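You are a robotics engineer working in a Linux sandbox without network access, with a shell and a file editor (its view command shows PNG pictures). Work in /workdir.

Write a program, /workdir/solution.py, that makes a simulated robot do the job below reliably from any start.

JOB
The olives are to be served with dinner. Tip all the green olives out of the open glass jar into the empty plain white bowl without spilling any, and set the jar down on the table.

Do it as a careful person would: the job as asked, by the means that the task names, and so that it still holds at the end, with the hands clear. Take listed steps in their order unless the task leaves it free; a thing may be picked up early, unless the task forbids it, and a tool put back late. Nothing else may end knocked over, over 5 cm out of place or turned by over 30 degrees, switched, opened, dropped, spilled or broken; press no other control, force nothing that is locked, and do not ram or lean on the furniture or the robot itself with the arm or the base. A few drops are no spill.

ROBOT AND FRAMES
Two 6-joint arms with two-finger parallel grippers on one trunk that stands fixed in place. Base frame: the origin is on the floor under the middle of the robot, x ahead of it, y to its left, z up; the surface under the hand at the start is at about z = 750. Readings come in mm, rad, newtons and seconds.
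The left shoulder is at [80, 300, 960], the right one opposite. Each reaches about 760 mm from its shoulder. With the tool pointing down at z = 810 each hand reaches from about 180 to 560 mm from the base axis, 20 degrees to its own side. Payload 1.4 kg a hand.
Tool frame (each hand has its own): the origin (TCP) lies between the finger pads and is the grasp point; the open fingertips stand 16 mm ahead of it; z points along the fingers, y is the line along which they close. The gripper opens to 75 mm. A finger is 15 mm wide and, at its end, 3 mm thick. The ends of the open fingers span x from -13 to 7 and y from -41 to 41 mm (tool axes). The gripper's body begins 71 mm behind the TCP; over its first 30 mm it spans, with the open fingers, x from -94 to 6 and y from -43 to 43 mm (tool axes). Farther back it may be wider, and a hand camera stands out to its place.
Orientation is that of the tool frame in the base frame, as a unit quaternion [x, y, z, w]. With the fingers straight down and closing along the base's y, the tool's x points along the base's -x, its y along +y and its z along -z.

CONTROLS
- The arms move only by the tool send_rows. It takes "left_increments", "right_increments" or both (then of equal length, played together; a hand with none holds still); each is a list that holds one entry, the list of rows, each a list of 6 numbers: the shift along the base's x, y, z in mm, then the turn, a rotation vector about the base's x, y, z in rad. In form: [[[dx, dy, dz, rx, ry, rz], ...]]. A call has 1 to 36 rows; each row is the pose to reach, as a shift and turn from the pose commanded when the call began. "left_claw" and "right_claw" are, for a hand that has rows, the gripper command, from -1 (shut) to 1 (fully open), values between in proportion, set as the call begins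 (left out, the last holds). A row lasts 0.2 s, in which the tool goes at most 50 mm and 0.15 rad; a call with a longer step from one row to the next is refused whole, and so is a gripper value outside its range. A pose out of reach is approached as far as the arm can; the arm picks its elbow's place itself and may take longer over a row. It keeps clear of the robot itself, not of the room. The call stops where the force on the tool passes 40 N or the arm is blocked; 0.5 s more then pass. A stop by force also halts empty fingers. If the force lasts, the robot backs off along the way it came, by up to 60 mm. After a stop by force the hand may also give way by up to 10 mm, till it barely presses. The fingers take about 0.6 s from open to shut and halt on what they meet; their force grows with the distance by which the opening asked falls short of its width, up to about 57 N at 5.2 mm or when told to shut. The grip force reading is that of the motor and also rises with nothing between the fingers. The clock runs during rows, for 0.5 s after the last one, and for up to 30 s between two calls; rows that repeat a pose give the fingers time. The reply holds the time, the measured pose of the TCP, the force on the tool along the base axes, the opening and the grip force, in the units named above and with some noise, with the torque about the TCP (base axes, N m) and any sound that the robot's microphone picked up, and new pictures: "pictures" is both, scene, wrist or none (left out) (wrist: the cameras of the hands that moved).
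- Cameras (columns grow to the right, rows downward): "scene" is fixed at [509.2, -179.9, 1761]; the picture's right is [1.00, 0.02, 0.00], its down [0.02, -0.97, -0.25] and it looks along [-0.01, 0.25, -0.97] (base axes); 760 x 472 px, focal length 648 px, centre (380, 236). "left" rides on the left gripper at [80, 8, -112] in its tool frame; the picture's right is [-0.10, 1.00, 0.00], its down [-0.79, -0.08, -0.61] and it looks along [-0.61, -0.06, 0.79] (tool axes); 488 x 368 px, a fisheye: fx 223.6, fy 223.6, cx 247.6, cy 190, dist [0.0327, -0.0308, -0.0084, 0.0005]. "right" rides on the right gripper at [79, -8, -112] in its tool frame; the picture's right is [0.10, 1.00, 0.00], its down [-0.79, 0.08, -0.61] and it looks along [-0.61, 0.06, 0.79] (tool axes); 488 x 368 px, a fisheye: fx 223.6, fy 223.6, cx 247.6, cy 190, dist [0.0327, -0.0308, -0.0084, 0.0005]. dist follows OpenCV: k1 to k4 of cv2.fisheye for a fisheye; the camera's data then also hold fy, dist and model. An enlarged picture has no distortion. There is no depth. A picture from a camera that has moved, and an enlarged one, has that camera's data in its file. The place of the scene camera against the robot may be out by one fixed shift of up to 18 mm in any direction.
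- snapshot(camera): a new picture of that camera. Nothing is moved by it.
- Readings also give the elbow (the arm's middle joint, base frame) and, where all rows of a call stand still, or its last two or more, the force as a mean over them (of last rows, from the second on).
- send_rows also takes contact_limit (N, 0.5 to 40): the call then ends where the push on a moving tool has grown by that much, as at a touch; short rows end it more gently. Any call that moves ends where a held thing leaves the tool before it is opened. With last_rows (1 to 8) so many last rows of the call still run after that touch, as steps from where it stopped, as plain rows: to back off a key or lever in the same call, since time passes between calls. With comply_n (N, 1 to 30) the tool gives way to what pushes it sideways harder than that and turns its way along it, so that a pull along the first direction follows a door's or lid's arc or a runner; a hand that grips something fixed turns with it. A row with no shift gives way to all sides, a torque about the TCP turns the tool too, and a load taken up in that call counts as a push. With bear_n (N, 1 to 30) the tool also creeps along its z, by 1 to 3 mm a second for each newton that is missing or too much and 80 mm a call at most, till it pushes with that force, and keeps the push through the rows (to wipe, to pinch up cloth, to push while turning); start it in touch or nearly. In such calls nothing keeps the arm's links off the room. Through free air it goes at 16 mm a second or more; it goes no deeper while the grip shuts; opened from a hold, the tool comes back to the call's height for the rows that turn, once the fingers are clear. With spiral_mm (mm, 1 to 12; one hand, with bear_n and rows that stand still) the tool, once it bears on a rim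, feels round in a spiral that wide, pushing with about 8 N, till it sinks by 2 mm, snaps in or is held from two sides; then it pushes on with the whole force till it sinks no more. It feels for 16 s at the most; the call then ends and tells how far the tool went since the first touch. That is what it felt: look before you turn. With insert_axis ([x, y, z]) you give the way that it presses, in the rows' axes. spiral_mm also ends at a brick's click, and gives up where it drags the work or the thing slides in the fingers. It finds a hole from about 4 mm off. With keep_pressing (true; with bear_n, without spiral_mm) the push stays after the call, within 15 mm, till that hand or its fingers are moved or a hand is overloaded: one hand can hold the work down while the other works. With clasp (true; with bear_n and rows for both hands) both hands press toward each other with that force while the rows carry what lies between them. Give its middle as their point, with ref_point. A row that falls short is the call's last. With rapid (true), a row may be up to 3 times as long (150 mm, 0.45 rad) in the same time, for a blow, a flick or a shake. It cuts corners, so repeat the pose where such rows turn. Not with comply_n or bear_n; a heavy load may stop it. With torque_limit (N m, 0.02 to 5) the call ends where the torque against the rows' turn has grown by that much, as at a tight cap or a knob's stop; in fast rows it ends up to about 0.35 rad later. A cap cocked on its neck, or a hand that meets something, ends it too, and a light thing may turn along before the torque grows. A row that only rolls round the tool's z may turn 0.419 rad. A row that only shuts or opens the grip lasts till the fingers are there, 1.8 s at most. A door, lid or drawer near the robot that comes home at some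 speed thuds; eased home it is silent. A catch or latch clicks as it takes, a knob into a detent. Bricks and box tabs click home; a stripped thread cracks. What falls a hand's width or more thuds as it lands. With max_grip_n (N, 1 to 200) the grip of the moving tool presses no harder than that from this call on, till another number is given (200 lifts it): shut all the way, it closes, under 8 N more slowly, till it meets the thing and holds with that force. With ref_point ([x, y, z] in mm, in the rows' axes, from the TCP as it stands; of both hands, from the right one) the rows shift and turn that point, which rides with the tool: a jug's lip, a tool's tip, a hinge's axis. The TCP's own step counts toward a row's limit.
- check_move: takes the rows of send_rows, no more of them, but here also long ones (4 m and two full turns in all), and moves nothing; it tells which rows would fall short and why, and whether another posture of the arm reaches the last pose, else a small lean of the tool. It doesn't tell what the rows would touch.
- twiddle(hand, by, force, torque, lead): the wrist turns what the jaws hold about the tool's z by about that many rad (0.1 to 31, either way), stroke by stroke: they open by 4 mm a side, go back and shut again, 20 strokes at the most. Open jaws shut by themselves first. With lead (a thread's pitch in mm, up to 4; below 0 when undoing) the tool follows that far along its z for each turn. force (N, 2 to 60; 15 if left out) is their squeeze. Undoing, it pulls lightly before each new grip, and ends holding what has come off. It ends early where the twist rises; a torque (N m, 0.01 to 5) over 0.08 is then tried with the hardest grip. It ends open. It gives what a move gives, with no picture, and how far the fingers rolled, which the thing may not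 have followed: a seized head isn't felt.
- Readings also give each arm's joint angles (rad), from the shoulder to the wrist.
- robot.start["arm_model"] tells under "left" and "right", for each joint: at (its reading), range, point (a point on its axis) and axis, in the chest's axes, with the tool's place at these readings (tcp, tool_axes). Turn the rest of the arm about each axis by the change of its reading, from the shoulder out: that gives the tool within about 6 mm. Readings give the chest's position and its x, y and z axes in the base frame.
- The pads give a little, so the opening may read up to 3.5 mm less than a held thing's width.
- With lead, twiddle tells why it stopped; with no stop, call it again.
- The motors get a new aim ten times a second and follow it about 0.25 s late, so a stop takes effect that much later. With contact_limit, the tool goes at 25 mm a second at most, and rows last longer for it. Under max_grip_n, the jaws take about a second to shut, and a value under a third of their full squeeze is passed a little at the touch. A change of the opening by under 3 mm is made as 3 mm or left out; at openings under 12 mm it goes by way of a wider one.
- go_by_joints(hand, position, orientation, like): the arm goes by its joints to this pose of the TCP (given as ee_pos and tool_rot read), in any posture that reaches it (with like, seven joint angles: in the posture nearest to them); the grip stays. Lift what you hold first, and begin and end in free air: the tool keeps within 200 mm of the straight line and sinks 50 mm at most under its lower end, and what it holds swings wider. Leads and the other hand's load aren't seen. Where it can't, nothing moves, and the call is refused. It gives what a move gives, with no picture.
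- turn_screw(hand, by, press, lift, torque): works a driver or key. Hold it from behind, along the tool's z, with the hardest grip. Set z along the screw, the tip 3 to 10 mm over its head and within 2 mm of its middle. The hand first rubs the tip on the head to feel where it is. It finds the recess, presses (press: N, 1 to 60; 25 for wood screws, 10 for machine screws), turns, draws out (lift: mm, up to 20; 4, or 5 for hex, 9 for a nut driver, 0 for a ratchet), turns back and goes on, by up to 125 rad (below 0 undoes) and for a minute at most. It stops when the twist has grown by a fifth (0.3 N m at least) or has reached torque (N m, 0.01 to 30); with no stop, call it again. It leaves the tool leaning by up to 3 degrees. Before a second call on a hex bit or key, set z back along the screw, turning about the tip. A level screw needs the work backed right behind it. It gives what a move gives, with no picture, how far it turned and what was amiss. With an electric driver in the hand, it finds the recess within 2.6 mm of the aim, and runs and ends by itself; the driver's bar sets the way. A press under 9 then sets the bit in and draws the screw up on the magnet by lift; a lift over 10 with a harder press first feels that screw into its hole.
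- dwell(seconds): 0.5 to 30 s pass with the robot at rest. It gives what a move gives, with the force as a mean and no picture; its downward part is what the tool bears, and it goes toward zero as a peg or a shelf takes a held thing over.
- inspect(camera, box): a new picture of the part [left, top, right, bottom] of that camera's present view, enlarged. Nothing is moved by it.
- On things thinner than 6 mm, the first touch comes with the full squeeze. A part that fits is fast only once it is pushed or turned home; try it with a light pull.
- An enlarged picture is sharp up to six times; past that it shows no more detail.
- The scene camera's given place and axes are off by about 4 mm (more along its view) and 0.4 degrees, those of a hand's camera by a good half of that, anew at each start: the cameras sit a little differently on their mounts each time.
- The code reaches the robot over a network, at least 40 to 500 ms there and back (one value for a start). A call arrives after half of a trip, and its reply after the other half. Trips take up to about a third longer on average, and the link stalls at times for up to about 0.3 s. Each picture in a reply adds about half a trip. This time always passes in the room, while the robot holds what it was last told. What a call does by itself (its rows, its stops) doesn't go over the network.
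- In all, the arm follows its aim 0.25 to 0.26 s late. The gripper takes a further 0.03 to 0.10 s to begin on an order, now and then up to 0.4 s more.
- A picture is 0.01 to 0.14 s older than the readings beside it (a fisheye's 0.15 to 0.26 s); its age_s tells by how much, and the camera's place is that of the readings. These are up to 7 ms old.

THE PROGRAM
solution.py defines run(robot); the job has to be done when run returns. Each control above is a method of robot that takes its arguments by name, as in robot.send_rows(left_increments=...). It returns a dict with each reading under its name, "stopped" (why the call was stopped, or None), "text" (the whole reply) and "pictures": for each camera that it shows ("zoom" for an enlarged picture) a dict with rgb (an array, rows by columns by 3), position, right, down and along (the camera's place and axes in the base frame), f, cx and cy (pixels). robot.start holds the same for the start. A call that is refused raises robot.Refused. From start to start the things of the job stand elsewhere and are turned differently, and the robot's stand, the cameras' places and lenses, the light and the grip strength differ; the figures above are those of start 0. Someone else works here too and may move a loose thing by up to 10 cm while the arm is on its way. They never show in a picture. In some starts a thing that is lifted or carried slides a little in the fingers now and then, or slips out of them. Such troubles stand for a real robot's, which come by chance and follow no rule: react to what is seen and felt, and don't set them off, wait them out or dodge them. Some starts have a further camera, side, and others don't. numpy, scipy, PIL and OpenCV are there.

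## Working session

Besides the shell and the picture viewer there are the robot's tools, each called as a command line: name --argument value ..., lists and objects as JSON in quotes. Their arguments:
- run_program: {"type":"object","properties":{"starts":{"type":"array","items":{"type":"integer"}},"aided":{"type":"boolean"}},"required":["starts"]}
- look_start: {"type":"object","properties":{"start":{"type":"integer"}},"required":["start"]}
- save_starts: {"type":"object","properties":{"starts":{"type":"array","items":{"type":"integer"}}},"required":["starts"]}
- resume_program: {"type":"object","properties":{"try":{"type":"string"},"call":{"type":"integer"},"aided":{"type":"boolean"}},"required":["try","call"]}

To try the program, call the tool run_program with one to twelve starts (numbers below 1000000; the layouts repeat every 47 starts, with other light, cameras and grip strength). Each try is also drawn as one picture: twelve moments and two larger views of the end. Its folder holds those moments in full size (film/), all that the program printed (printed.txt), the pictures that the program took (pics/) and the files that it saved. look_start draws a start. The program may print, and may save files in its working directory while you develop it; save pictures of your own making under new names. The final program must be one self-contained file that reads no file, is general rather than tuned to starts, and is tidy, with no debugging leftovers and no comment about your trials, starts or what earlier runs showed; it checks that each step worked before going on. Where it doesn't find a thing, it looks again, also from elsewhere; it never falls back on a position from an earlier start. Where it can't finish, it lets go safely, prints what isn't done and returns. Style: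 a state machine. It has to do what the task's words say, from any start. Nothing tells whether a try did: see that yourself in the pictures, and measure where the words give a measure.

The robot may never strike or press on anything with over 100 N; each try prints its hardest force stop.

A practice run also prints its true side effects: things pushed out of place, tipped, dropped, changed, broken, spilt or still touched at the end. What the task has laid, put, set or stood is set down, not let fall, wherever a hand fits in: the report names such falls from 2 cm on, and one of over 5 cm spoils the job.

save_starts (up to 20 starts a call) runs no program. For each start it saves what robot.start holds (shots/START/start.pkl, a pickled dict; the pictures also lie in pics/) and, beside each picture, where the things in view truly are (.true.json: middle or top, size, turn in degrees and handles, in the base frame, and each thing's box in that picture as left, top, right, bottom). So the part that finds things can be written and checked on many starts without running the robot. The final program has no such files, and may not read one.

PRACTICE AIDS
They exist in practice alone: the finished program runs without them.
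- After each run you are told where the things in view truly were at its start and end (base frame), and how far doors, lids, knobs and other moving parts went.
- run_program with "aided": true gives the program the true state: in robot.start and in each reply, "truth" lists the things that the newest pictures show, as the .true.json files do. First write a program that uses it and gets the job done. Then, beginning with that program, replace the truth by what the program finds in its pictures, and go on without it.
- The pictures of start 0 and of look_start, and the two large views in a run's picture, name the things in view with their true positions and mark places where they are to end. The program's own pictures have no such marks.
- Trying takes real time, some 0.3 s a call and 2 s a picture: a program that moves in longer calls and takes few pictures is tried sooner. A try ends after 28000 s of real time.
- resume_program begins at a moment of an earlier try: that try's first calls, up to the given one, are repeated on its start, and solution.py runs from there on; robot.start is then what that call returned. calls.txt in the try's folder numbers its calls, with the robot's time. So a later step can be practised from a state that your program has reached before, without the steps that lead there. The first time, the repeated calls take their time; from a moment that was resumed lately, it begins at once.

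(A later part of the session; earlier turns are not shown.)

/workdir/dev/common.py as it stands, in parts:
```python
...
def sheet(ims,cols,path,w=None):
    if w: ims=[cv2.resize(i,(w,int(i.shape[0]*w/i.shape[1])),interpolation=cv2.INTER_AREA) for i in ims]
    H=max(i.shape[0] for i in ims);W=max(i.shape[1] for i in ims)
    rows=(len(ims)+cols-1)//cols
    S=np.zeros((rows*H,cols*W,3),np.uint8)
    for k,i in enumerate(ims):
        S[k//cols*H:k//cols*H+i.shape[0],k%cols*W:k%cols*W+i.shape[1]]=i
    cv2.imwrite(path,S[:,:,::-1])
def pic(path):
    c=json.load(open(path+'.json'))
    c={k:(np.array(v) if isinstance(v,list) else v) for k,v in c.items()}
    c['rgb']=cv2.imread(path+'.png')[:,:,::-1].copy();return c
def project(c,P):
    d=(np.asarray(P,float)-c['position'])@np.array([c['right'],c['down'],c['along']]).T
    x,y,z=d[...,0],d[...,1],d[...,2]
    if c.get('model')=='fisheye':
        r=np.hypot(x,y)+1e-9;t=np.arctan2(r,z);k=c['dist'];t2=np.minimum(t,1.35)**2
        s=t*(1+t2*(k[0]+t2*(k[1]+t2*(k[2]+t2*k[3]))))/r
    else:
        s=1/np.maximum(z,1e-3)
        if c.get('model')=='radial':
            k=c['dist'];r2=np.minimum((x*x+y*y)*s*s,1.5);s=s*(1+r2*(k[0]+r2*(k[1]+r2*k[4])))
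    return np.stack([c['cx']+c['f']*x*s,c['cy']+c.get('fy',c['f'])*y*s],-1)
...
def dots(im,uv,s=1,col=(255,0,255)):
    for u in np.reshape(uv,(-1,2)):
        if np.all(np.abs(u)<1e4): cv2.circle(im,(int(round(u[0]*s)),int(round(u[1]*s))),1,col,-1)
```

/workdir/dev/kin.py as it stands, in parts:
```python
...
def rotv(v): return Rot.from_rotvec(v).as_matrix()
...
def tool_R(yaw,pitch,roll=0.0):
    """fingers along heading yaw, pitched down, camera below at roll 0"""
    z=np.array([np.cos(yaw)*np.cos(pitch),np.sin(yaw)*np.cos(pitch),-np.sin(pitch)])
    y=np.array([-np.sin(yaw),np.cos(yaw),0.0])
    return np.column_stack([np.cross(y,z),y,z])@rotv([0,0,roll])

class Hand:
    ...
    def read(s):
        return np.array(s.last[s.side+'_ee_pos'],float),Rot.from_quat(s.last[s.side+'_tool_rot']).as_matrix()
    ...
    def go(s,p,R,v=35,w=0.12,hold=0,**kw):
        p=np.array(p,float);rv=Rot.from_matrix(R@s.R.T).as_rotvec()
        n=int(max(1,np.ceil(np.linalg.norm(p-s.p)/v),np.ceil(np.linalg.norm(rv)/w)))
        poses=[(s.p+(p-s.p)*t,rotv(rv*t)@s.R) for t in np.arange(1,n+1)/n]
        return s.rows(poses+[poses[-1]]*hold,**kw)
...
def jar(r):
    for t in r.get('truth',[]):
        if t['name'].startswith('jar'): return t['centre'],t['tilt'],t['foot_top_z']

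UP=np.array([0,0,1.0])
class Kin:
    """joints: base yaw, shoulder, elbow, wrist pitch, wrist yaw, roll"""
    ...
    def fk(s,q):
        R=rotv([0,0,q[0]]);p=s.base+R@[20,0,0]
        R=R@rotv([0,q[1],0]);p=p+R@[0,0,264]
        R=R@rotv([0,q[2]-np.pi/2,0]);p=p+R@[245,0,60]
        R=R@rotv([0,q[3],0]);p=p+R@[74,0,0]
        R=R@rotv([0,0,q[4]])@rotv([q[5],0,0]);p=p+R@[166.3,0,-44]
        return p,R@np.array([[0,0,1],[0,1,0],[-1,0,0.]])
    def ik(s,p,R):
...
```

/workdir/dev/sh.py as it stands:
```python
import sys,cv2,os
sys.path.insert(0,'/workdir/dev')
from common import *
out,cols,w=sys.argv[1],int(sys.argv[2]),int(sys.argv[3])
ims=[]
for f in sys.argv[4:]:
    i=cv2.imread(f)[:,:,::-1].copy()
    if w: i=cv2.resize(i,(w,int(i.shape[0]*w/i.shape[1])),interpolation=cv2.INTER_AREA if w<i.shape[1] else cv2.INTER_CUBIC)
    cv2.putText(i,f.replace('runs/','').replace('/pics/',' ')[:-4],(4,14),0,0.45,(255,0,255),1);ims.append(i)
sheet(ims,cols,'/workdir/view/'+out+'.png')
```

```bash
cd /workdir; cat > dev/vis.py <<'E'
import cv2
from scipy.optimize import minimize

JAR_HEIGHT = 133.0
JAR_RADIUS = 42.0
JAR_PROFILE = np.array([(0, 38), (5, 42), (95, 42), (99, 41), (112, 33), (114, 32.5), (116, 34), (118.5, 31.5),
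                        (124, 31.5), (126.5, 33), (129, 31.7), (133, 31.3)], float)

class View:
    def __init__(self, picture):
        self.rgb = np.ascontiguousarray(picture["rgb"], dtype=np.uint8)
        self.place = np.array(picture["position"], float)
        self.axes = np.array([picture["right"], picture["down"], picture["along"]], float)
        self.focal = np.array([picture["f"], picture.get("fy", picture["f"])], float)
        self.centre = np.array([picture["cx"], picture["cy"]], float) - 0.5
        self.model, self.dist = picture.get("model"), picture.get("dist")
        self.gradients = {}

    def project(self, points):
        local = (np.asarray(points, float) - self.place) @ self.axes.T
        across, depth, k = local[..., :2], local[..., 2:], self.dist
        off = np.linalg.norm(across, axis=-1, keepdims=True) + 1e-9
        if self.model == "fisheye":
            angle = np.arctan2(off, depth)
            a2 = np.minimum(angle, 1.35) ** 2
            scale = angle * (1 + a2 * (k[0] + a2 * (k[1] + a2 * (k[2] + a2 * k[3])))) / off
        else:
            scale = 1 / np.maximum(depth, 1.0)
            if self.model == "radial":
                r2 = np.minimum((off * scale) ** 2, 1.5)
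                scale = scale * (1 + r2 * (k[0] + r2 * k[1]))
        return self.centre + self.focal * across * scale

    def shows(self, pixels, margin=2):
        size = np.array(self.rgb.shape[1::-1])
        return np.all((pixels >= margin) & (pixels <= size - 1 - margin), axis=-1)

    def gradient(self, blur):
        if blur not in self.gradients:
            image = np.log(cv2.GaussianBlur(self.rgb.astype(np.float32), (0, 0), blur) + 25)
            self.gradients[blur] = [cv2.Sobel(image, cv2.CV_32F, *order) * blur / 8 for order in ((1, 0), (0, 1))]
        return self.gradients[blur]

    def outline(self, points, normals):
        pixels = self.project(points)
        return pixels, unit(self.project(points + 0.1 * normals) - pixels)

def unit(v):
    v = np.asarray(v, float)
    return v / (np.linalg.norm(v, axis=-1, keepdims=True) + 1e-12)

def sample(image, pixels):
    flat = np.clip(pixels.reshape(-1, 2), -1e4, 1e4).astype(np.float32)
    count = len(flat)
    width = min(count, 4096)
    grid = np.pad(flat, ((0, -count % width), (0, 0))).reshape(-1, width, 2)
    values = cv2.remap(image, grid, None, cv2.INTER_LINEAR)
    return values.reshape((-1,) + image.shape[2:])[:count].reshape(pixels.shape[:-1] + image.shape[2:])

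def edge_strength(gx, gy, nx, ny, knee=0.04):
    across = np.sqrt(np.mean((gx * nx + gy * ny) ** 2, axis=-1))
    along = np.sqrt(np.mean((gy * nx - gx * ny) ** 2, axis=-1))
    step = np.maximum(across - 1.5 * along, 0)
    return step / (across + knee)

def edges_at(view, points, tangents, blur):
    pixels = view.project(points)
    t = unit(view.project(points + 0.1 * tangents) - pixels)
    gx, gy = (sample(g, pixels) for g in view.gradient(blur))
    return edge_strength(gx, gy, -t[..., 1:], t[..., :1])

def jar_outline(mouth, axis, eye):
    """points, tangents and weights"""
    foot = mouth - JAR_HEIGHT * axis
    level = (eye - foot) @ axis
    toward = eye - foot - level * axis
    distance = np.linalg.norm(toward)
    toward = toward / distance
    side = np.cross(axis, toward)
    def place(h, r, a):
        h, r, a = (v[:, None] for v in np.broadcast_arrays(h, r, a))
        return foot + h * axis + r * (np.cos(a) * toward + np.sin(a) * side)
    curves = []
    for (h0, r0), (h1, r1), count, weight in (((10, 41.6), (94, 41.6), 28, 1.0), ((100, 40.3), (111, 33.6), 6, 1.5),
                                              ((119, 31.9), (131, 32.2), 5, 1.0),
                                              ((60, 45.5), (94, 45.5), 8, -0.7), ((118, 37.5), (131, 36.5), 4, -1.0)):
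        h, r = np.linspace(h0, h1, count), np.linspace(r0, r1, count)
        slope = (r0 - r1) / (h1 - h0)
        angle = np.arccos(np.clip((r + slope * (h - level)) / distance, -0.95, 0.95))
        curves += [(place(h, r, sign * angle), weight) for sign in (1, -1)]
    near = np.linspace(-1.2, 1.2, 20)
    top = near if level < JAR_HEIGHT else near + np.pi
    curves += [(place(132.5, 31.3, top), 1.0), (place(137.0, 32.5, top), -1.0), (place(115.5, 34.0, near), 0.7),
               (place(2.0, 40.5, near), 0.4)]
    return (np.vstack([c for c, _ in curves]), np.vstack([unit(np.gradient(c, axis=0)) for c, _ in curves]),
            np.concatenate([np.full(len(c), w) for c, w in curves]))

def sweep(view, outlines, reach, blur=2.0, stride=2):
    """for each outline the best shift in the picture"""
    key = ("maps", blur, stride)
    if key not in view.gradients:
        gx, gy = (g[::stride, ::stride] for g in view.gradient(blur))
        view.gradients[key] = [edge_strength(gx, gy, -np.sin(a), np.cos(a)).astype(np.float32) for a in np.arange(16) * np.pi / 16]
    n = int(reach / stride)
    maps = [np.pad(m, 2 * n + 1) for m in view.gradients[key]]
    h, w = view.gradients[key][0].shape
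    found = []
    for points, tangents, weights in outlines:
        pixels = view.project(points)
        t = view.project(points + 0.1 * tangents) - pixels
        bins = np.round(np.arctan2(t[:, 1], t[:, 0]) * 16 / np.pi).astype(int) % 16
        total = np.zeros((2 * n + 1, 2 * n + 1), np.float32)
        for (u, v), b, weight in zip(np.round(pixels / stride).astype(int), bins, weights):
            if -n <= u < w + n and -n <= v < h + n:
                total += weight * maps[b][v + n + 1:v + 3 * n + 2, u + n + 1:u + 3 * n + 2]
        v, u = np.unravel_index(np.argmax(total), total.shape)
        found.append((total[v, u], stride * np.array([u - n, v - n], float)))
    return found

def climb(score, size, step=1.0):
    simplex = np.vstack([np.zeros(size), step * np.eye(size)])
    best = minimize(lambda x: -score(x), simplex[0], method="Nelder-Mead",
                    options={"initial_simplex": simplex, "xatol": 0.05, "fatol": 1e-4, "maxfev": 80 * size})
    return best.x, -best.fun

def turn_between(a, b):
    a, b = unit(a), unit(b)
    cross = np.cross(a, b)
    return rotv(unit(cross) * np.arctan2(np.linalg.norm(cross), a @ b))

def fit_jar(view, mouth, axis, reach=0.16, spread=0.12):
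    eye = view.place
    def ray(pixel):
        return np.append((pixel - view.centre) / view.focal, 1) @ view.axes
    flat = mouth - eye - axis * ((mouth - eye) @ axis)
    guesses = []
    for scale in np.arange(-spread, spread + 1e-6, 0.02):
        for roll in np.arange(-0.105, 0.11, 0.035):
            for nod in (-0.07, 0, 0.07):
                m = mouth + scale * flat
                R = rotv(unit(m - eye) * roll) @ rotv(unit(np.cross(axis, flat)) * nod)
                guesses.append((m, R @ axis))
    found = sweep(view, [jar_outline(m, a, eye) for m, a in guesses], reach * view.focal[0])
    results = []
    for k in np.argsort([-f[0] for f in found])[:4]:
        m, a = guesses[k]
        middle = m - 45 * a
        R = turn_between(middle - eye, ray(view.project(middle) + found[k][1]))
        m, a = eye + R @ (m - eye), R @ a
        for blur in (2.5, 1.3):
            look = unit(m - eye); side = unit(np.cross(a, look)); frame = np.array([2.5 * look, side, np.cross(look, side)])
            def pose(x):
                return m + x[:3] @ frame, unit(a + 0.012 * x[3] * side + 0.03 * x[4] * np.cross(side, a))
            def score(x):
                points, tangents, weights = jar_outline(*pose(x), eye)
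                return edges_at(view, points, tangents, blur) @ weights / weights[weights > 0].sum()
            x, quality = climb(score, 5, blur / 2)
            m, a = pose(x)
        results.append((quality, m, a))
    return max(results, key=lambda r: r[0])

FINGER_EDGES = (((2, 37.4, 16), (-4, 37.4, 16)), ((-7, 37.5, 14), (-16, 37.5, 5)),
                ((6.5, 40.6, 12), (6.5, 43.4, -5)), ((5.7, 38.6, 16), (5.7, 40.2, 16)))

def finger_outline():
    curves = [np.linspace(a, b, 6) * [1, s, 1] for a, b in FINGER_EDGES for s in (1, -1)]
    return np.vstack(curves), np.vstack([unit(np.gradient(c, axis=0)) for c in curves])

def fit_fingers(view, p, R):
    """shift (tool axes) by which the fingers appear displaced"""
    points, tangents = finger_outline()
    points, tangents = points @ R.T + p, tangents @ R.T
    look = unit(points.mean(0) - view.place)
    frame = np.array([2.5 * look, R[:, 1], np.cross(look, R[:, 1])])
    grid = np.stack(np.meshgrid(np.arange(-2, 2.1, 1), *[np.arange(-6, 6.1, 0.5)] * 2), -1).reshape(-1, 3) @ frame
    s = edges_at(view, points + grid[:, None], tangents, 1.5).mean(1)
    shift = grid[np.argmax(s)]
    x, q = climb(lambda x: edges_at(view, points + shift + x @ frame, tangents, 1.5).mean(), 3, 0.4)
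    return q, (shift + x @ frame) @ R
E
cat > dev/g.py <<'E'
from common import *
import time,sys
exec(open('kin.py').read());exec(open('vis.py').read())
ims=[]
for n in ('004_start0/pics/004_zoom','005_start0/pics/005_zoom','005_start0/pics/008_zoom'):
    v=View(pic('/workdir/runs/'+n));t=time.time()
    q,m,a=fit_jar(v,np.array([684,201,883.]),UP)
    print(q,m,a,(v.place-m)@a+133,v.place[2]-750,time.time()-t)
    im=cv2.resize(v.rgb,None,fx=1.3,fy=1.3);P,_,w=jar_outline(m,a,v.place);dots(im,v.project(P[w>0])+.5,1.3);ims.append(im)
sheet(ims,3,'/workdir/view/a.png')
E
cd dev; python3 g.py
```

```text
0.25403602403784875 [685.13780006 191.77223173 901.52184735] [-0.08380141 -0.01764488  0.99632624] 100.78681473808365 102.89999999999998 1.4601385593414307
0.4898987199210171 [675.86128217 195.38818751 899.51309311] [-0.03470136 -0.00103341  0.99939719] 56.60369996591882 66.39999999999998 1.6928017139434814
0.500949773487236 [674.45929397 194.8905831  897.58079277] [-0.10555521 -0.00406312  0.99440514] 76.05541784463514 74.5 1.519178867340088
```

View /workdir/view/a.png

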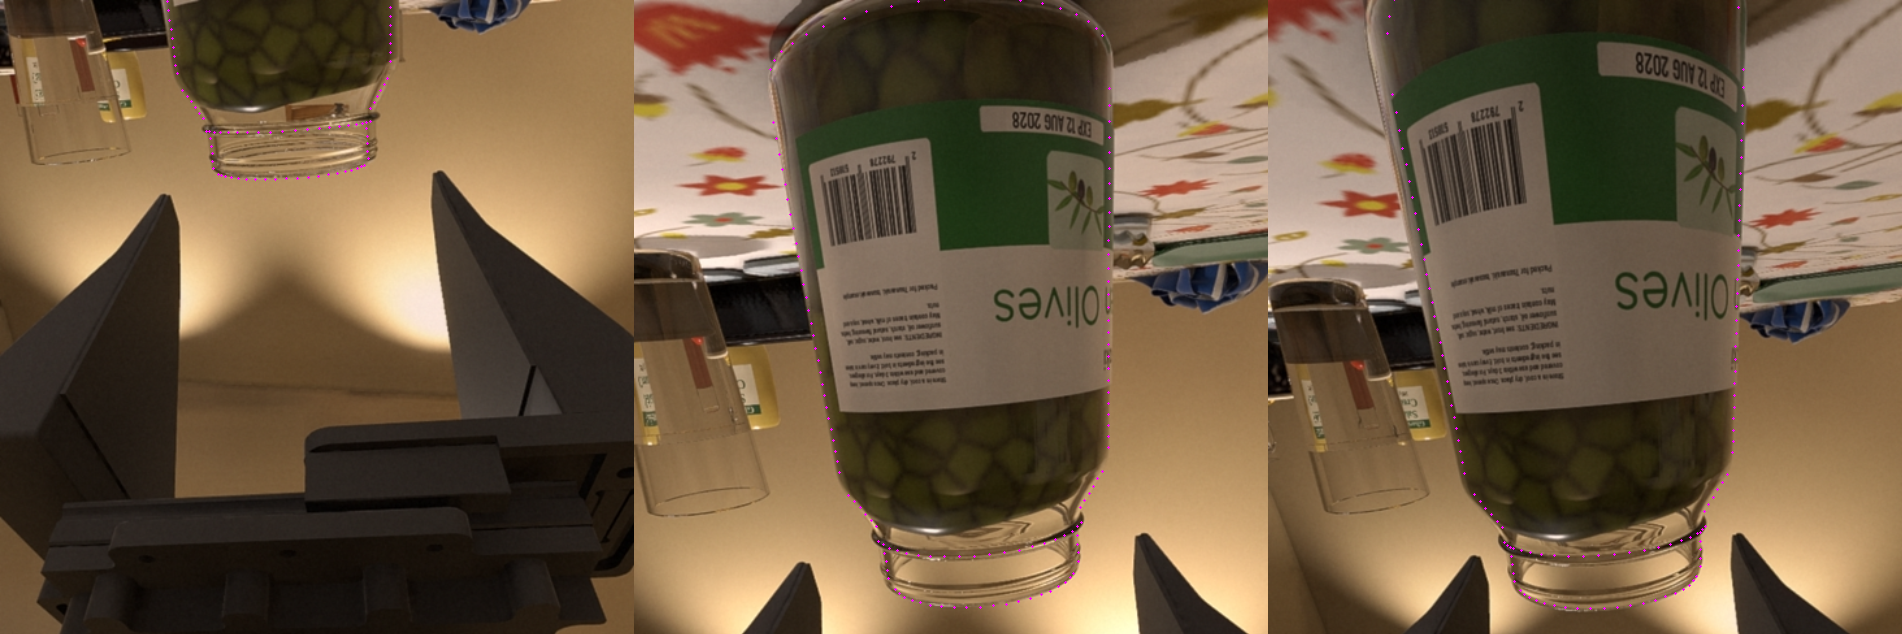

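```bash
cd /workdir; cat > dev/servo.py <<'E'
np.set_printoptions(suppress=True,precision=1,linewidth=170)
PLAY=np.array([4.5,12,8,9,7,7])/1000
LOG=open('log.txt','w')
def log(*a): print(*a,file=LOG,flush=True)
class H2(Hand):
    def __init__(s,robot,side):
        super().__init__(robot,side);s.K=Kin(side);s.shift=None
    def show(s,tag=''):
        p,R=s.read()
        log(tag,'t',s.last['clock'],'p',p,'err',(p-s.p),np.degrees(Rot.from_matrix(R@s.R.T).as_rotvec()),'q',np.degrees(s.K.ik(p,R)),'F',s.last[s.side+'_contact_force'],'gap',s.last[s.side+'_finger_gap'],s.last[s.side+'_gripper_force'],jar(s.last) if s.last.get('pictures') else '')
    def exact(s,p,R,n=3,tol=1.5,v=10):
        goal=s.K.ik(p,R)
        for k in range(n):
            q=s.K.ik(*s.read());e=goal-q
            if k and np.abs(p-s.read()[0]).max()<tol:break
            lead=s.K.ik(s.p,s.R)-q
            w=np.clip(np.abs(e)/0.003,0,1)
            push=np.sign(e)*np.clip(np.sign(e)*lead,PLAY,2*PLAY if k else PLAY)
            s.go(*s.K.fk(goal+w*push+(1-w)*np.clip(lead,-2*PLAY,2*PLAY)),v=v,hold=2)
            log('   exact',s.read()[0]-p)
    def zoom(s,box=(125,5,370,250)):
        s.last2=s.r.inspect(camera=s.side,box=list(box));v=View(s.last2['pictures']['zoom'])
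        p,R=s.read()
        if s.shift is None:
            q,s.shift=fit_fingers(v,p,R);log('fingers',q,s.shift)
        v.place=v.place-R@s.shift
        return v
    def see(s,m,a,**kw):
        v=s.zoom();p,R=s.read()
        q,m,a=fit_jar(v,m,a,**kw)
        E=p+R@[7,0,0]-m
        log('jar q %.2f'%q,m,np.degrees(a[:2]),'edge h %.1f'%(133+E@a),'axis in tool',(a*(E@a)-E)@R,'lean',np.degrees(a@R)[1:],'cam h %.1f read %.1f'%((v.place-m)@a+133,v.place[2]-750),jar(s.last2))
        return m,a
def grip_pose(m,a,yaw,pitch,h,depth):
    R=turn_between(UP,a)@tool_R(yaw,pitch)
    return m+(h-133)*a-R@[7,0,-depth],R
def grasp(L,J,yaw,pitch,h=113,depth=8):
    m=np.array([J[0],J[1],895.]);a=UP
    L.go(L.p+[0,0,80],L.R)
    L.go(*grip_pose(m,a,yaw,pitch-0.05,200,-90))
    L.go(*grip_pose(m,a,yaw,pitch-0.05,125,-70),hold=2)
    m,a=L.see(m,a)
    L.exact(*grip_pose(m,a,yaw,pitch,146,-40),n=1)
    L.exact(*grip_pose(m,a,yaw,pitch,146,depth),n=1)
    m,a=L.see(m,a,reach=0.1,spread=0.06)
    L.exact(*grip_pose(m,a,yaw,pitch,140,depth),n=3)
    L.exact(*grip_pose(m,a,yaw,pitch,h+2,depth),n=2,v=5)
    m,a=L.see(m,a,reach=0.08,spread=0.04)
    L.exact(*grip_pose(m,a,yaw,pitch,h,depth),n=2,v=5)
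    L.go(L.p,L.R,claw=-1,hold=4);L.show('shut')
    return L.see(m,a,reach=0.08,spread=0.04)
E
cat dev/kin.py dev/vis.py dev/servo.py > solution.py; cat >> solution.py <<'E'
def run(robot):
    T={t['name']:t for t in robot.start['truth']}
    J=np.array(T['jar of green olives']['centre']);B=np.array(T['cereal bowl']['centre'])
    L=H2(robot,'left');Rr=H2(robot,'right')
    yaw=np.arctan2(J[1]-300,J[0]-60)
    m,a=grasp(L,J,yaw,0.1)
    p,R=L.read();mt=(m-p)@R;at=a@R
    def see():
        p,R=L.read();L.see(p+R@mt,R@at,reach=0.08,spread=0.04)
    r=L.go(L.p+[0,0,120],L.R,v=10,hold=3);L.show();see()
    if r['stopped']:return
    Rr.go(Rr.p+[0,0,50],Rr.R)
    Rr.go([500,-230,900],tool_R(0.9,0.45));Rr.show()
    yaw=np.arctan2(B[1]-300,B[0]-60);d=np.array([np.cos(yaw),np.sin(yaw),0]);e=np.cross([0,0,1],d)
    P=np.array([B[0],B[1],0])+e*25
    r=L.go(P+[0,0,1000],tool_R(yaw,0.0),v=20,hold=3,pictures='scene');L.show()
    for a,z in ((40,990),(60,980),(70,970),(80,965),(90,960),(100,960),(110,960),(118,960)):
        r=L.go(P+[0,0,z],tool_R(yaw,0.0,np.radians(a)),v=20,w=0.04,hold=8,pictures='wrist');L.show(a)
        robot.inspect(camera='right',box=[150,20,350,220])
E
```

```text
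(no output)
```

run_program --starts '[0]' --aided true

```text
start 0: the program ran to its end; ended at 27 s after 16 calls; force stops 0; side effects: none; picture: runs/008_start0/film.png
truly, at the start (base frame, mm): jar of green olives middle [684.0, 201.0, 816.0], turned -161.0 degrees; cereal bowl middle [602.0, -66.0, 784.0], turned -52.0 degrees; lid middle [550.0, 250.0, 757.0], turned -90.0 degrees; dinner fork middle [705.0, -383.0, 772.0], turned 19.0 degrees; piece of stuffing middle [763.0, -320.0, 769.0], turned -51.0 degrees; piece of stuffing middle [784.0, -327.0, 768.0], turned -90.0 degrees
truly, at the end (base frame, mm): jar of green olives middle [647.0, 201.0, 816.0], turned -164.0 degrees; cereal bowl middle [602.0, -66.0, 784.0], turned -52.0 degrees; lid middle [550.0, 250.0, 757.0], turned -90.0 degrees; tongs middle [932.0, 173.0, 765.0], turned -90.0 degrees; dinner fork middle [705.0, -383.0, 772.0], turned 19.0 degrees; burger sauce bottle flip lid middle [900.0, 480.0, 950.0], turned to -0.0 degrees (shut 0.0, open 150.0); pint glass middle [907.0, -52.0, 829.0], turned -90.0 degrees; tongs arm middle [984.0, 97.0, 767.0], turned to -0.0 degrees (shut 0.0, open 44.0); burger sauce bottle middle [900.0, 480.0, 848.0], turned -30.0 degrees; piece of stuffing middle [763.0, -320.0, 769.0], turned -51.0 degrees; piece of stuffing middle [784.0, -327.0, 768.0], turned -90.0 degrees
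truly, parts that move: burger sauce bottle flip lid turns from 0 (shut) to 150 (open) degrees: -0 at the start, -0 to -0 on the way, -0 at the end; tongs arm turns from 0 (shut) to 44 (open) degrees: -0 at the start, -0 to -0 on the way, -0 at the end
STOP stopped in row 13 (left hand): the held thing left the tool; the commanded pose is now the measured one
```

```bash
cd /workdir; cat runs/008_start0/log.txt;  python3 dev/sh.py a 5 390 $(ls runs/008_start0/pics/*zoom.png)
```

```text
fingers 0.729127980393129 [ 2.7 -2.3 -3.5]
jar q 0.47 [680.8 196.  903.1] [-4.4 -1. ] edge h 127.0 axis in tool [-8.8 -7.1 69. ] lean [-1.9 -7.5] cam h 71.5 read 78.6 ([684.0, 201.0, 816.0], 0, [750.0, 883.0])
   exact [-1.   1.2 -0.9]
   exact [ 0.  -1.2 -0.1]
jar q 0.34 [679.7 195.4 899.8] [-5.4 -0.4] edge h 148.1 axis in tool [ 1.2  0.4 -9.6] lean [ 0.5 -6.8] cam h 91.7 read 99.1 ([684.0, 201.0, 816.0], 0, [750.0, 883.0])
   exact [-0.5  0.5 -0.5]
   exact [ 0.2  0.2 -0.5]
jar q 0.37 [680.1 195.9 900. ] [-1.3 -1.5] edge h 114.1 axis in tool [ 0.2  0.6 -9.2] lean [-0.6 -1.6] cam h 47.4 read 62.9 ([684.0, 201.0, 816.0], 0, [750.0, 883.0])
   exact [-0.7  0.6 -3.6]
   exact [-0.3 -0.3 -1.2]
shut t 22.0 p [690.2 193.8 889.9] err [-1.4  0.8 -8.7] [0.2 0.5 0.2] q [ -9.9  50.3  98.1 -54.1   0.8   1.2] F [-2.1, 0.5, -1.2] gap 63.2 57.2 
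jar q 0.47 [676.7 195.5 898. ] [-4.  -0.9] edge h 117.1 axis in tool [  1.7  -0.2 -11.9] lean [-0.3 -8.1] cam h 63.1 read 71.4 ([684.0, 201.0, 817.0], 0, [750.0, 883.0])
 t 26.9 p [ 690.6  194.  1013.7] err [-1.   1.  -4.9] [0.2 0.7 0.1] q [ -9.8  35.1  92.1 -32.8   0.6   1.2] F [0.4, 0.7, -0.5] gap 0.0 40.9 
jar q 0.10 [ 678.1  189.7 1017.2] [-4.4  1.9] edge h 121.8 axis in tool [  1.3  -6.6 -10.1] lean [ 2.4 -9.1] cam h 70.4 read 195.6 ([647.0, 201.0, 816.0], 0, [750.0, 883.0])
```

View /workdir/view/a.png

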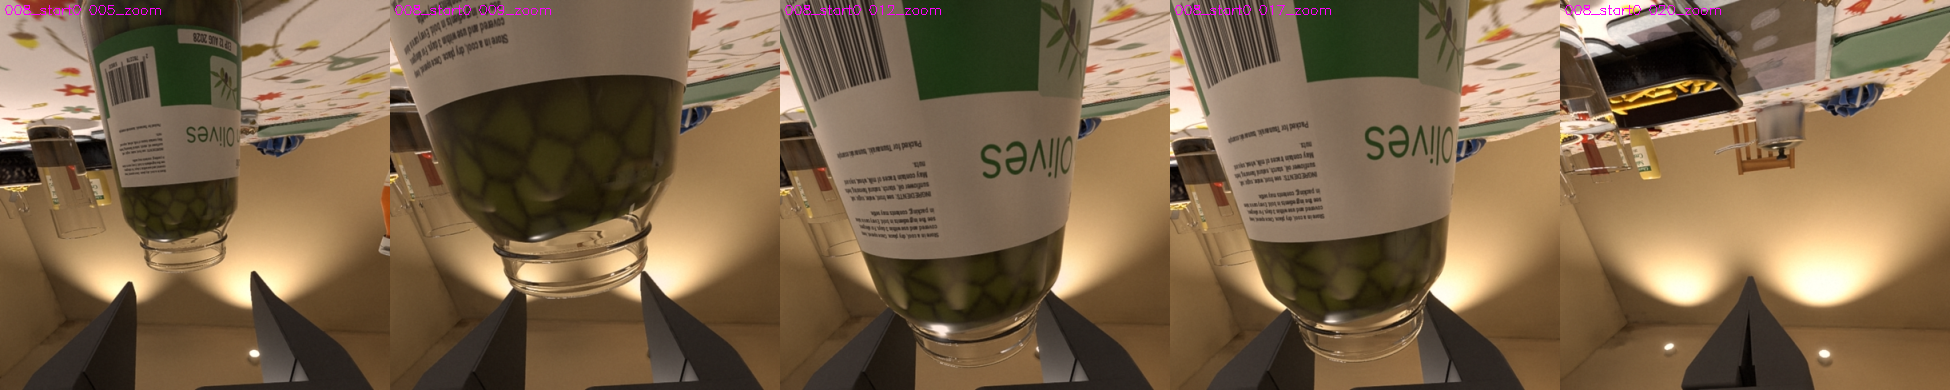

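```bash
cd /workdir; cat runs/008_start0/calls.txt | tail -5; sed -i "s/,jar(s.last) if s.last.get('pictures') else '')/,jar(s.last))/" dev/servo.py
cat dev/kin.py dev/vis.py dev/servo.py > solution.py; cat >> solution.py <<'E'
def run(robot):
    L=H2(robot,'left');Rr=H2(robot,'right')
    L.p=L.p+[1.4,-0.8,8.7]
    L.show()
    for k in range(3):
        L.go(L.p,L.R,hold=3);L.show()
    for k in range(14):
        r=L.go(L.p+[0,0,8],L.R,pictures='wrist');L.show()
        if r['stopped']:break
    log(r['text'])
E
```

```text
12 20.1 s send_rows
13 22.0 s send_rows
14 22.1 s inspect
15 26.9 s send_rows
16 27.0 s inspect
```

resume_program --try "runs/008_start0" --call 13 --aided true

```text
start 0: the program ran to its end; ended at 38 s after 16 calls; force stops 0; side effects: none; picture: runs/009_start0/film.png
truly, at the start (base frame, mm): jar of green olives middle [684.0, 201.0, 816.0], turned -161.0 degrees; cereal bowl middle [602.0, -66.0, 784.0], turned -52.0 degrees; lid middle [550.0, 250.0, 757.0], turned -90.0 degrees; dinner fork middle [705.0, -383.0, 772.0], turned 19.0 degrees; piece of stuffing middle [763.0, -320.0, 769.0], turned -51.0 degrees; piece of stuffing middle [784.0, -327.0, 768.0], turned -90.0 degrees
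truly, at the end (base frame, mm): jar of green olives middle [645.0, 204.0, 816.0], turned -162.0 degrees; cereal bowl middle [602.0, -66.0, 784.0], turned -52.0 degrees; lid middle [550.0, 250.0, 757.0], turned -90.0 degrees; tongs middle [932.0, 173.0, 765.0], turned -90.0 degrees; burger sauce bottle flip lid middle [900.0, 480.0, 950.0], turned to -0.0 degrees (shut 0.0, open 150.0); pint glass middle [907.0, -52.0, 829.0], turned -90.0 degrees; tongs arm middle [984.0, 97.0, 767.0], turned to -0.0 degrees (shut 0.0, open 44.0); burger sauce bottle middle [900.0, 480.0, 848.0], turned -30.0 degrees
truly, parts that move: burger sauce bottle flip lid turns from 0 (shut) to 150 (open) degrees: -0 at the start, -0 to -0 on the way, -0 at the end; tongs arm turns from 0 (shut) to 44 (open) degrees: -0 at the start, -0 to -0 on the way, -0 at the end
STOP stopped in row 1 (left hand): the held thing left the tool; the commanded pose is now the measured one
```

```bash
cd /workdir; head -18 runs/009_start0/log.txt;  python3 dev/sh.py a 4 488 $(ls runs/009_start0/pics/*left.png | tail -4)
```

```text
 t 22.0 p [690.4 193.7 889.9] err [-1.4  0.8 -8.7] [0. 0. 0.] q [ -9.9  50.3  98.  -53.9   0.8   1.2] F [-0.8, 0.4, -1.8] gap 63.2 56.8 ([684.0, 201.0, 817.0], 0, [750.0, 883.0])
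 t 23.4 p [690.4 193.7 889.9] err [-1.4  0.8 -8.7] [0. 0. 0.] q [ -9.9  50.3  98.  -53.9   0.8   1.2] F [-0.8, 0.0, -1.1] gap 63.2 56.7 ([684.0, 201.0, 817.0], 0, [750.0, 883.0])
 t 24.9 p [690.4 193.7 889.9] err [-1.4  0.8 -8.7] [0. 0. 0.] q [ -9.9  50.3  98.  -53.9   0.8   1.2] F [-0.8, 0.7, -2.6] gap 63.2 57.7 ([684.0, 201.0, 817.0], 0, [750.0, 883.0])
 t 26.3 p [690.4 193.7 889.9] err [-1.4  0.8 -8.7] [0. 0. 0.] q [ -9.9  50.3  98.  -53.9   0.8   1.2] F [-1.8, 0.0, -2.1] gap 63.2 57.1 ([684.0, 201.0, 817.0], 0, [750.0, 883.0])
 t 27.1 p [689.8 194.3 890.5] err [ -2.    1.4 -16.1] [0.1 0.7 0. ] q [ -9.8  49.8  97.9 -52.7   0.8   1.2] F [4.6, -0.9, -6.3] gap 63.6 57.2 ([683.0, 201.0, 817.0], 0, [750.0, 883.0])
 t 27.9 p [688.7 194.7 891.1] err [ -3.1   1.8 -23.5] [0.3 1.7 0. ] q [ -9.8  49.1  98.  -51.    0.8   1.2] F [6.8, -1.3, -6.1] gap 63.6 57.3 ([681.0, 201.0, 817.0], 1, [749.0, 885.0])
 t 28.8 p [687.1 194.4 891.4] err [ -4.7   1.5 -31.2] [0.6 3.  0. ] q [ -9.9  48.3  97.9 -48.8   0.8   1.3] F [4.8, -0.8, -6.4] gap 63.2 57.0 ([678.0, 202.0, 818.0], 2, [749.0, 886.0])
 t 29.6 p [685.2 194.6 891.7] err [ -6.6   1.7 -38.9] [0.8 4.3 0.1] q [ -9.9  47.4  97.9 -46.6   1.    1.2] F [2.2, 0.2, -6.8] gap 63.2 56.7 ([675.0, 202.0, 818.0], 3, [748.0, 888.0])
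 t 30.5 p [682.9 194.9 892.7] err [ -8.9   2.  -45.9] [ 1.   5.6 -0. ] q [ -9.9  46.4  97.9 -44.3   0.8   1.3] F [5.6, 0.3, -9.6] gap 63.2 56.8 ([670.0, 203.0, 819.0], 5, [748.0, 890.0])
 t 31.3 p [680.5 195.8 893.1] err [-11.3   2.9 -53.5] [1.2 6.8 0. ] q [ -9.8  45.6  98.1 -42.4   0.8   1.2] F [6.5, -0.9, -8.7] gap 63.2 57.2 ([666.0, 204.0, 819.0], 6, [747.0, 891.0])
 t 32.2 p [678.5 196.4 892.9] err [-13.3   3.5 -61.7] [ 1.4  8.  -0. ] q [ -9.8  44.9  98.  -40.4   0.7   1.2] F [5.8, -0.8, -8.9] gap 63.2 57.2 ([663.0, 204.0, 820.0], 7, [747.0, 893.0])
 t 33.1 p [675.6 196.2 893.7] err [-16.2   3.3 -68.9] [ 1.6  9.3 -0. ] q [ -9.9  44.   98.  -38.3   0.8   1.2] F [5.9, -1.5, -10.5] gap 63.2 56.7 ([658.0, 205.0, 820.0], 9, [746.0, 895.0])
 t 34.0 p [674.2 196.2 896.5] err [-17.6   3.3 -74.1] [ 1.8 10.1  0. ] q [ -9.9  43.2  97.8 -36.4   0.9   1.2] F [4.6, -0.6, -10.4] gap 63.2 56.7 ([656.0, 205.0, 823.0], 9, [748.0, 898.0])
 t 34.8 p [675.6 196.8 903.4] err [-16.2   3.9 -75.2] [ 1.8 10.1  0. ] q [ -9.8  42.6  97.1 -35.1   0.8   1.3] F [-0.4, 1.1, -8.9] gap 63.2 57.2 ([657.0, 205.0, 831.0], 9, [756.0, 906.0])
 t 35.7 p [675.8 197.2 912.1] err [-16.    4.3 -74.5] [ 1.8 10.1  0. ] q [ -9.8  41.5  96.7 -33.6   0.8   1.3] F [0.3, 0.1, -7.9] gap 63.2 57.4 ([657.0, 205.0, 839.0], 9, [764.0, 914.0])
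 t 36.5 p [676.6 197.  918.2] err [-15.2   4.1 -76.4] [ 1.8 10.3  0. ] q [ -9.8  40.9  96.  -32.1   0.8   1.3] F [0.3, 0.4, -8.8] gap 63.2 57.7 ([658.0, 205.0, 846.0], 10, [771.0, 921.0])
 t 38.2 p [689.6 193.2 994.5] err [-2.2  0.3 -8.1] [ 0.   0.6 -0.2] q [ -9.9  36.6  93.7 -35.4   0.7   1.2] F [2.9, 0.2, -1.0] gap 0.0 43.0 ([645.0, 204.0, 816.0], 0, [750.0, 883.0])
clock: 38.2
```

View /workdir/view/a.png

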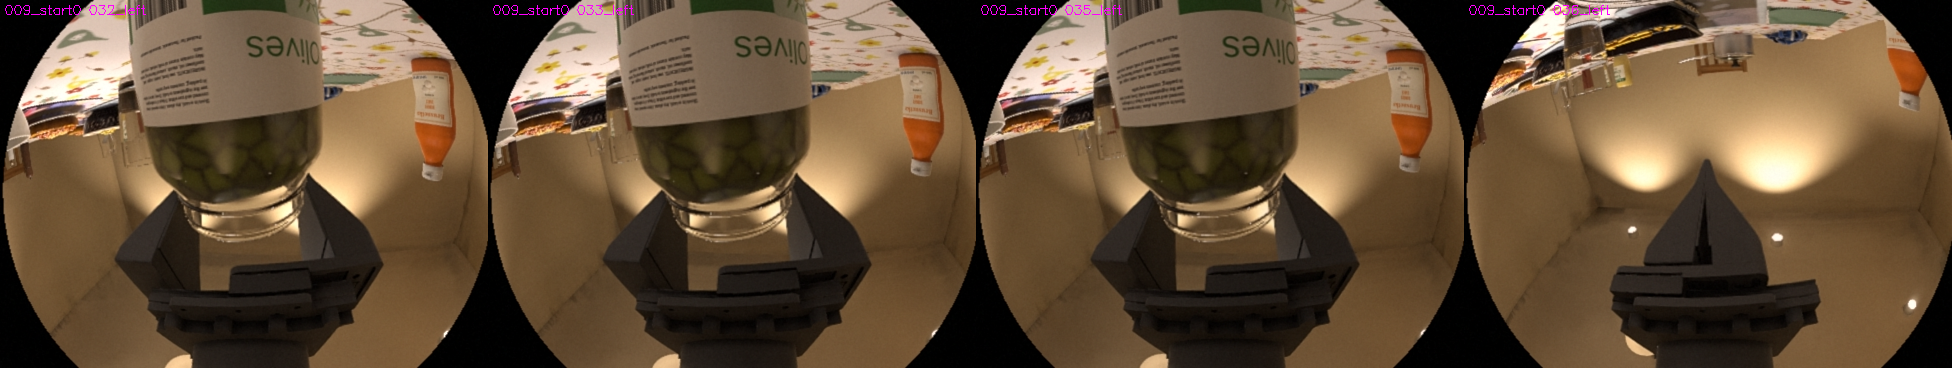

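```bash
cd /workdir; cat >> dev/servo.py <<'E'
STIFF=np.array([80,80,80,30,10,10.])*1000
DATA=open('data.txt','w')
class H3(H2):
    W=0.0;com=np.zeros(3);way=np.zeros(6)
    def levers(s,q,pt):
        def z(q):
            p,R=s.K.fk(q);return (p+R@pt)[2]
        return np.array([(z(q+1e-4*e)-z(q))/1e-4 for e in np.eye(6)])
    def carry(s,poses,W1=None,hold=2,adapt=True,**kw):
        rows=[];q0=s.K.ik(*s.goal);W0=s.Wc;W1=s.W if W1 is None else W1
        for k,(p,R) in enumerate(poses):
            q=s.K.ik(p,R);s.way=np.clip(s.way+(q-q0)/0.006,-1,1);q0=q
            W=W0+(W1-W0)*(k+1)/len(poses)
            rows.append(s.K.fk(q+W*s.levers(q,s.com)/STIFF+PLAY*s.way))
        r=s.rows(rows+[rows[-1]]*hold,**kw);s.goal=poses[-1];s.Wc=s.W=W1
        pr,Rr=s.read();qr=s.K.ik(pr,Rr)
        if adapt: s.W=W1+(p[2]-pr[2])/(s.levers(q,np.zeros(3))@(s.levers(q,s.com)/STIFF))
        log('carry t',r['clock'],'W %.2f'%s.W,'p',pr,'err',pr-p,'q',np.degrees(qr),'dq',np.degrees(qr-q),'F',r.get(s.side+'_mean force'),'gap',r[s.side+'_finger_gap'],jar(r),r.get('sound'))
        print(*(s.K.ik(s.p,s.R)-qr),*s.levers(qr,s.com),*s.way,s.W,file=DATA,flush=True)
        return r
    def to(s,p,R,v=20,w=0.08,n=3,**kw):
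        p0,R0=s.goal;p=np.array(p,float);rv=Rot.from_matrix(R@R0.T).as_rotvec()
        n=int(max(n,np.ceil(np.linalg.norm(p-p0)/v),np.ceil(np.linalg.norm(rv)/w)))
        return s.carry([(p0+(p-p0)*t,rotv(rv*t)@R0) for t in np.arange(1,n+1)/n],**kw)
def pick(L,J,pitch):
    for k in range(4):
        yaw=np.arctan2(J[1]-L.K.base[1],J[0]-60)
        m,a=grasp(L,J,yaw,pitch,depth=5)
        p,R=L.read();L.mt=(m-p)@R;L.at=a@R;L.com=L.mt-75*L.at
        L.goal=p,R;L.W=3.5;L.Wc=0
        for h in (10,15,15,15,30,60,90):
            r=L.to(p+[0,0,h],R,v=10)
            if r['stopped']:break
        if not r['stopped']:return True
        L.p,L.R=L.read();L.go(L.p+[0,0,10],L.R,claw=1,hold=3)
        J=jar(L.r.snapshot(camera='scene'))[0]
E
cat dev/kin.py dev/vis.py dev/servo.py > solution.py; cat >> solution.py <<'E'
def run(robot):
    T={t['name']:t for t in robot.start['truth']}
    J=np.array(T['jar of green olives']['centre']);B=np.array(T['cereal bowl']['centre'])
    L=H3(robot,'left');Rr=H2(robot,'right')
    if not pick(L,J,0.1):return
    def see():
        p,R=L.read();L.see(p+R@L.mt,R@L.at,reach=0.08,spread=0.04)
    see()
    Rr.go(Rr.p+[0,0,50],Rr.R)
    Rr.go([500,-230,900],tool_R(0.9,0.45));Rr.show()
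    yaw=np.arctan2(B[1]-300,B[0]-60);d=np.array([np.cos(yaw),np.sin(yaw),0]);e=np.cross([0,0,1],d)
    P=np.array([B[0],B[1],0])+e*30
    r=L.to(P+[0,0,990],tool_R(yaw,0.0),pictures='scene')
    for a,z in ((20,990),(40,980),(50,970),(60,965),(70,960),(80,955),(90,950),(100,950),(110,950),(118,950)):
        r=L.to(P+[0,0,z],tool_R(yaw,0.0,np.radians(a)),w=0.04,hold=8,pictures='wrist')
        robot.inspect(camera='right',box=[150,20,350,220])
        if r['stopped']:break
    log(r['text'])
E
```

```text
(no output)
```

run_program --starts '[0]' --aided true

```text
start 0: the program ran to its end; ended at 136 s after 87 calls; force stops 0; side effects: none; picture: runs/010_start0/film.png
truly, at the start (base frame, mm): jar of green olives middle [684.0, 201.0, 816.0], turned -161.0 degrees; cereal bowl middle [602.0, -66.0, 784.0], turned -52.0 degrees; lid middle [550.0, 250.0, 757.0], turned -90.0 degrees; dinner fork middle [705.0, -383.0, 772.0], turned 19.0 degrees; piece of stuffing middle [763.0, -320.0, 769.0], turned -51.0 degrees; piece of stuffing middle [784.0, -327.0, 768.0], turned -90.0 degrees
truly, at the end (base frame, mm): jar of green olives middle [640.0, 209.0, 816.0], turned -162.0 degrees; cereal bowl middle [602.0, -66.0, 784.0], turned -52.0 degrees; lid middle [550.0, 250.0, 757.0], turned -90.0 degrees; dinner fork middle [705.0, -383.0, 772.0], turned 19.0 degrees; tongs middle [932.0, 173.0, 765.0], turned -90.0 degrees; burger sauce bottle flip lid middle [900.0, 480.0, 950.0], turned to -0.0 degrees (shut 0.0, open 150.0); piece of stuffing middle [763.0, -320.0, 769.0], turned -51.0 degrees; burger sauce bottle middle [900.0, 480.0, 848.0], turned -30.0 degrees; pint glass middle [907.0, -52.0, 829.0], turned -90.0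 degrees; tongs arm middle [984.0, 97.0, 767.0], turned to -0.0 degrees (shut 0.0, open 44.0); piece of stuffing middle [784.0, -327.0, 768.0], turned -90.0 degrees
truly, parts that move: burger sauce bottle flip lid turns from 0 (shut) to 150 (open) degrees: -0 at the start, -0 to -0 on the way, -0 at the end; tongs arm turns from 0 (shut) to 44 (open) degrees: -0 at the start, -0 to -0 on the way, -0 at the end
STOP stopped in row 5 (left hand): the arm was blocked; the commanded pose is now the measured one
STOP stopped in row 5 (left hand): the arm was blocked; the commanded pose is now the measured one
STOP stopped in row 5 (left hand): the arm was blocked; the commanded pose is now the measured one
STOP stopped in row 5 (left hand): the held thing left the tool; the commanded pose is now the measured one
```

```bash
cd /workdir; grep -v exact runs/010_start0/log.txt | cut -c1-230 | (head -9; echo ...; tail -8)
```

```text
fingers 0.7286276831997203 [ 2.7 -2.2 -3.5]
jar q 0.48 [675.9 197.9 900.9] [-6.9 -0. ] edge h 130.9 axis in tool [-10.9  -6.   62.9] lean [-1.4 -9.9] cam h 80.7 read 77.4 ([684.0, 201.0, 816.0], 0, [750.0, 883.0])
jar q 0.39 [678.7 196.7 900.1] [-4.5  0.1] edge h 145.2 axis in tool [ 0.1 -0.1 -1.6] lean [ 0.5 -3.6] cam h 82.3 read 91.0 ([684.0, 201.0, 816.0], 0, [750.0, 883.0])
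jar q 0.42 [677.3 198.3 897. ] [-3.9  0.4] edge h 117.2 axis in tool [ 0.6  0.8 -7. ] lean [ 0.7 -5.1] cam h 57.5 read 64.4 ([684.0, 201.0, 816.0], 0, [750.0, 883.0])
shut t 23.9 p [685.7 197.7 889.9] err [0.2 1.1 4.1] [ 0.3 -1.   0.2] q [ -9.4  51.4 100.6 -61.5   0.3   0.1] F [-4.0, 0.5, 1.5] gap 64.0 57.2 ([685.0, 202.0, 817.0], 0, [750.0, 884.0])
jar q 0.46 [674.1 199.6 896.2] [-6.8  1.2] edge h 118.4 axis in tool [ 1.3  0.  -9.9] lean [ 0.3 -7.5] cam h 63.2 read 63.9 ([685.0, 202.0, 817.0], 0, [750.0, 884.0])
carry t 27.2 W 4.30 p [685.2 197.9 892.9] err [-0.5  0.2 -7. ] q [ -9.3  50.3 100.6 -59.3   0.2   0.3] dq [ 0.   0.5 -0.2  0.8 -0.1  0.2] F [4.96, -0.59, -8.11] gap 64.0 ([683.0, 202.0, 817.0], 1, [750.0, 884.0]) None
carry t 28.8 W 5.58 p [684.  198.2 893.8] err [ -1.7   0.5 -11.1] q [ -9.4  49.3 100.7 -56.9   0.3   0.2] dq [ 0.   0.2 -0.2  2.4 -0.   0.1] F [4.89, -0.84, -7.45] gap 64.0 ([680.0, 202.0, 818.0], 2, [749.0, 886.0]) None
carry t 30.4 W 6.80 p [684.  198.4 894.2] err [ -1.7   0.7 -10.7] q [ -9.3  49.  100.6 -56.3   0.2   0.2] dq [ 0.  -0.  -0.2  3.  -0.   0.1] F [2.63, -0.61, -8.69] gap 64.0 ([679.0, 202.0, 818.0], 3, [749.0, 887.0]) None
...
jar q 0.37 [634.1 203.3 897.7] [-4.8 -0.6] edge h 118.5 axis in tool [  1.2  -3.9 -11.5] lean [-4.1 -4.4] cam h 56.7 read 63.6 ([642.0, 208.0, 816.0], 0, [750.0, 883.0])
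shut t 124.7 p [640.9 202.2 889.4] err [1.9 0.5 3.1] [-0.5 -1.1  0.2] q [-10.1  45.8 114.3 -69.8   1.5   1.4] F [2.3, 0.4, -2.9] gap 64.7 56.4 ([642.0, 208.0, 817.0], 0, [750.0, 883.0])
jar q 0.46 [631.  204.1 896.5] [-7.   0.8] edge h 117.8 axis in tool [ 1.1  0.2 -8.2] lean [ 1.2 -7.3] cam h 62.7 read 63.3 ([642.0, 208.0, 817.0], 0, [750.0, 883.0])
carry t 127.7 W 4.45 p [639.8 202.8 892. ] err [-1.1  0.6 -7.4] q [-10.   44.  114.4 -66.3   1.4   1.3] dq [ 0.1  0.  -0.1  1.8 -0.  -0.2] F [5.41, -0.8, -8.43] gap 64.4 ([640.0, 208.0, 817.0], 0, [750.0, 884.0]) None
carry t 129.3 W 5.91 p [638.9 202.8 892.9] err [ -2.    0.6 -11.5] q [-10.   43.1 114.5 -64.6   1.3   1.3] dq [ 0.1  0.1 -0.1  2.7 -0.2 -0.1] F [4.49, -0.88, -9.09] gap 64.4 ([638.0, 209.0, 817.0], 1, [750.0, 884.0]) None
carry t 130.9 W 7.36 p [638.8 202.9 893.1] err [ -2.1   0.7 -11.3] q [-10.1  42.9 114.4 -64.2   1.5   1.5] dq [ 0.  -0.1 -0.1  3.2  0.   0. ] F [1.19, 0.28, -9.08] gap 64.4 ([637.0, 209.0, 817.0], 1, [749.0, 885.0]) None
carry t 132.5 W 8.41 p [639.3 204.3 896.1] err [-1.6  2.1 -8.3] q [ -9.9  42.5 114.4 -63.9   1.4   1.6] dq [ 0.2 -0.5 -0.1  3.4 -0.1  0.1] F [0.37, 0.04, -8.62] gap 64.4 ([638.0, 209.0, 819.0], 1, [751.0, 887.0]) None
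carry t 134.7 W -0.41 p [650.6 201.4 989.4] err [ 9.7 -0.8 70. ] q [-10.   36.3 112.5 -67.9   1.4   1.7] dq [ 0.1 -4.1 -2.1 -3.2 -0.1  0.3] F [-2.09, 0.87, -1.24] gap 0.0 ([640.0, 209.0, 816.0], 0, [750.0, 883.0]) None
```

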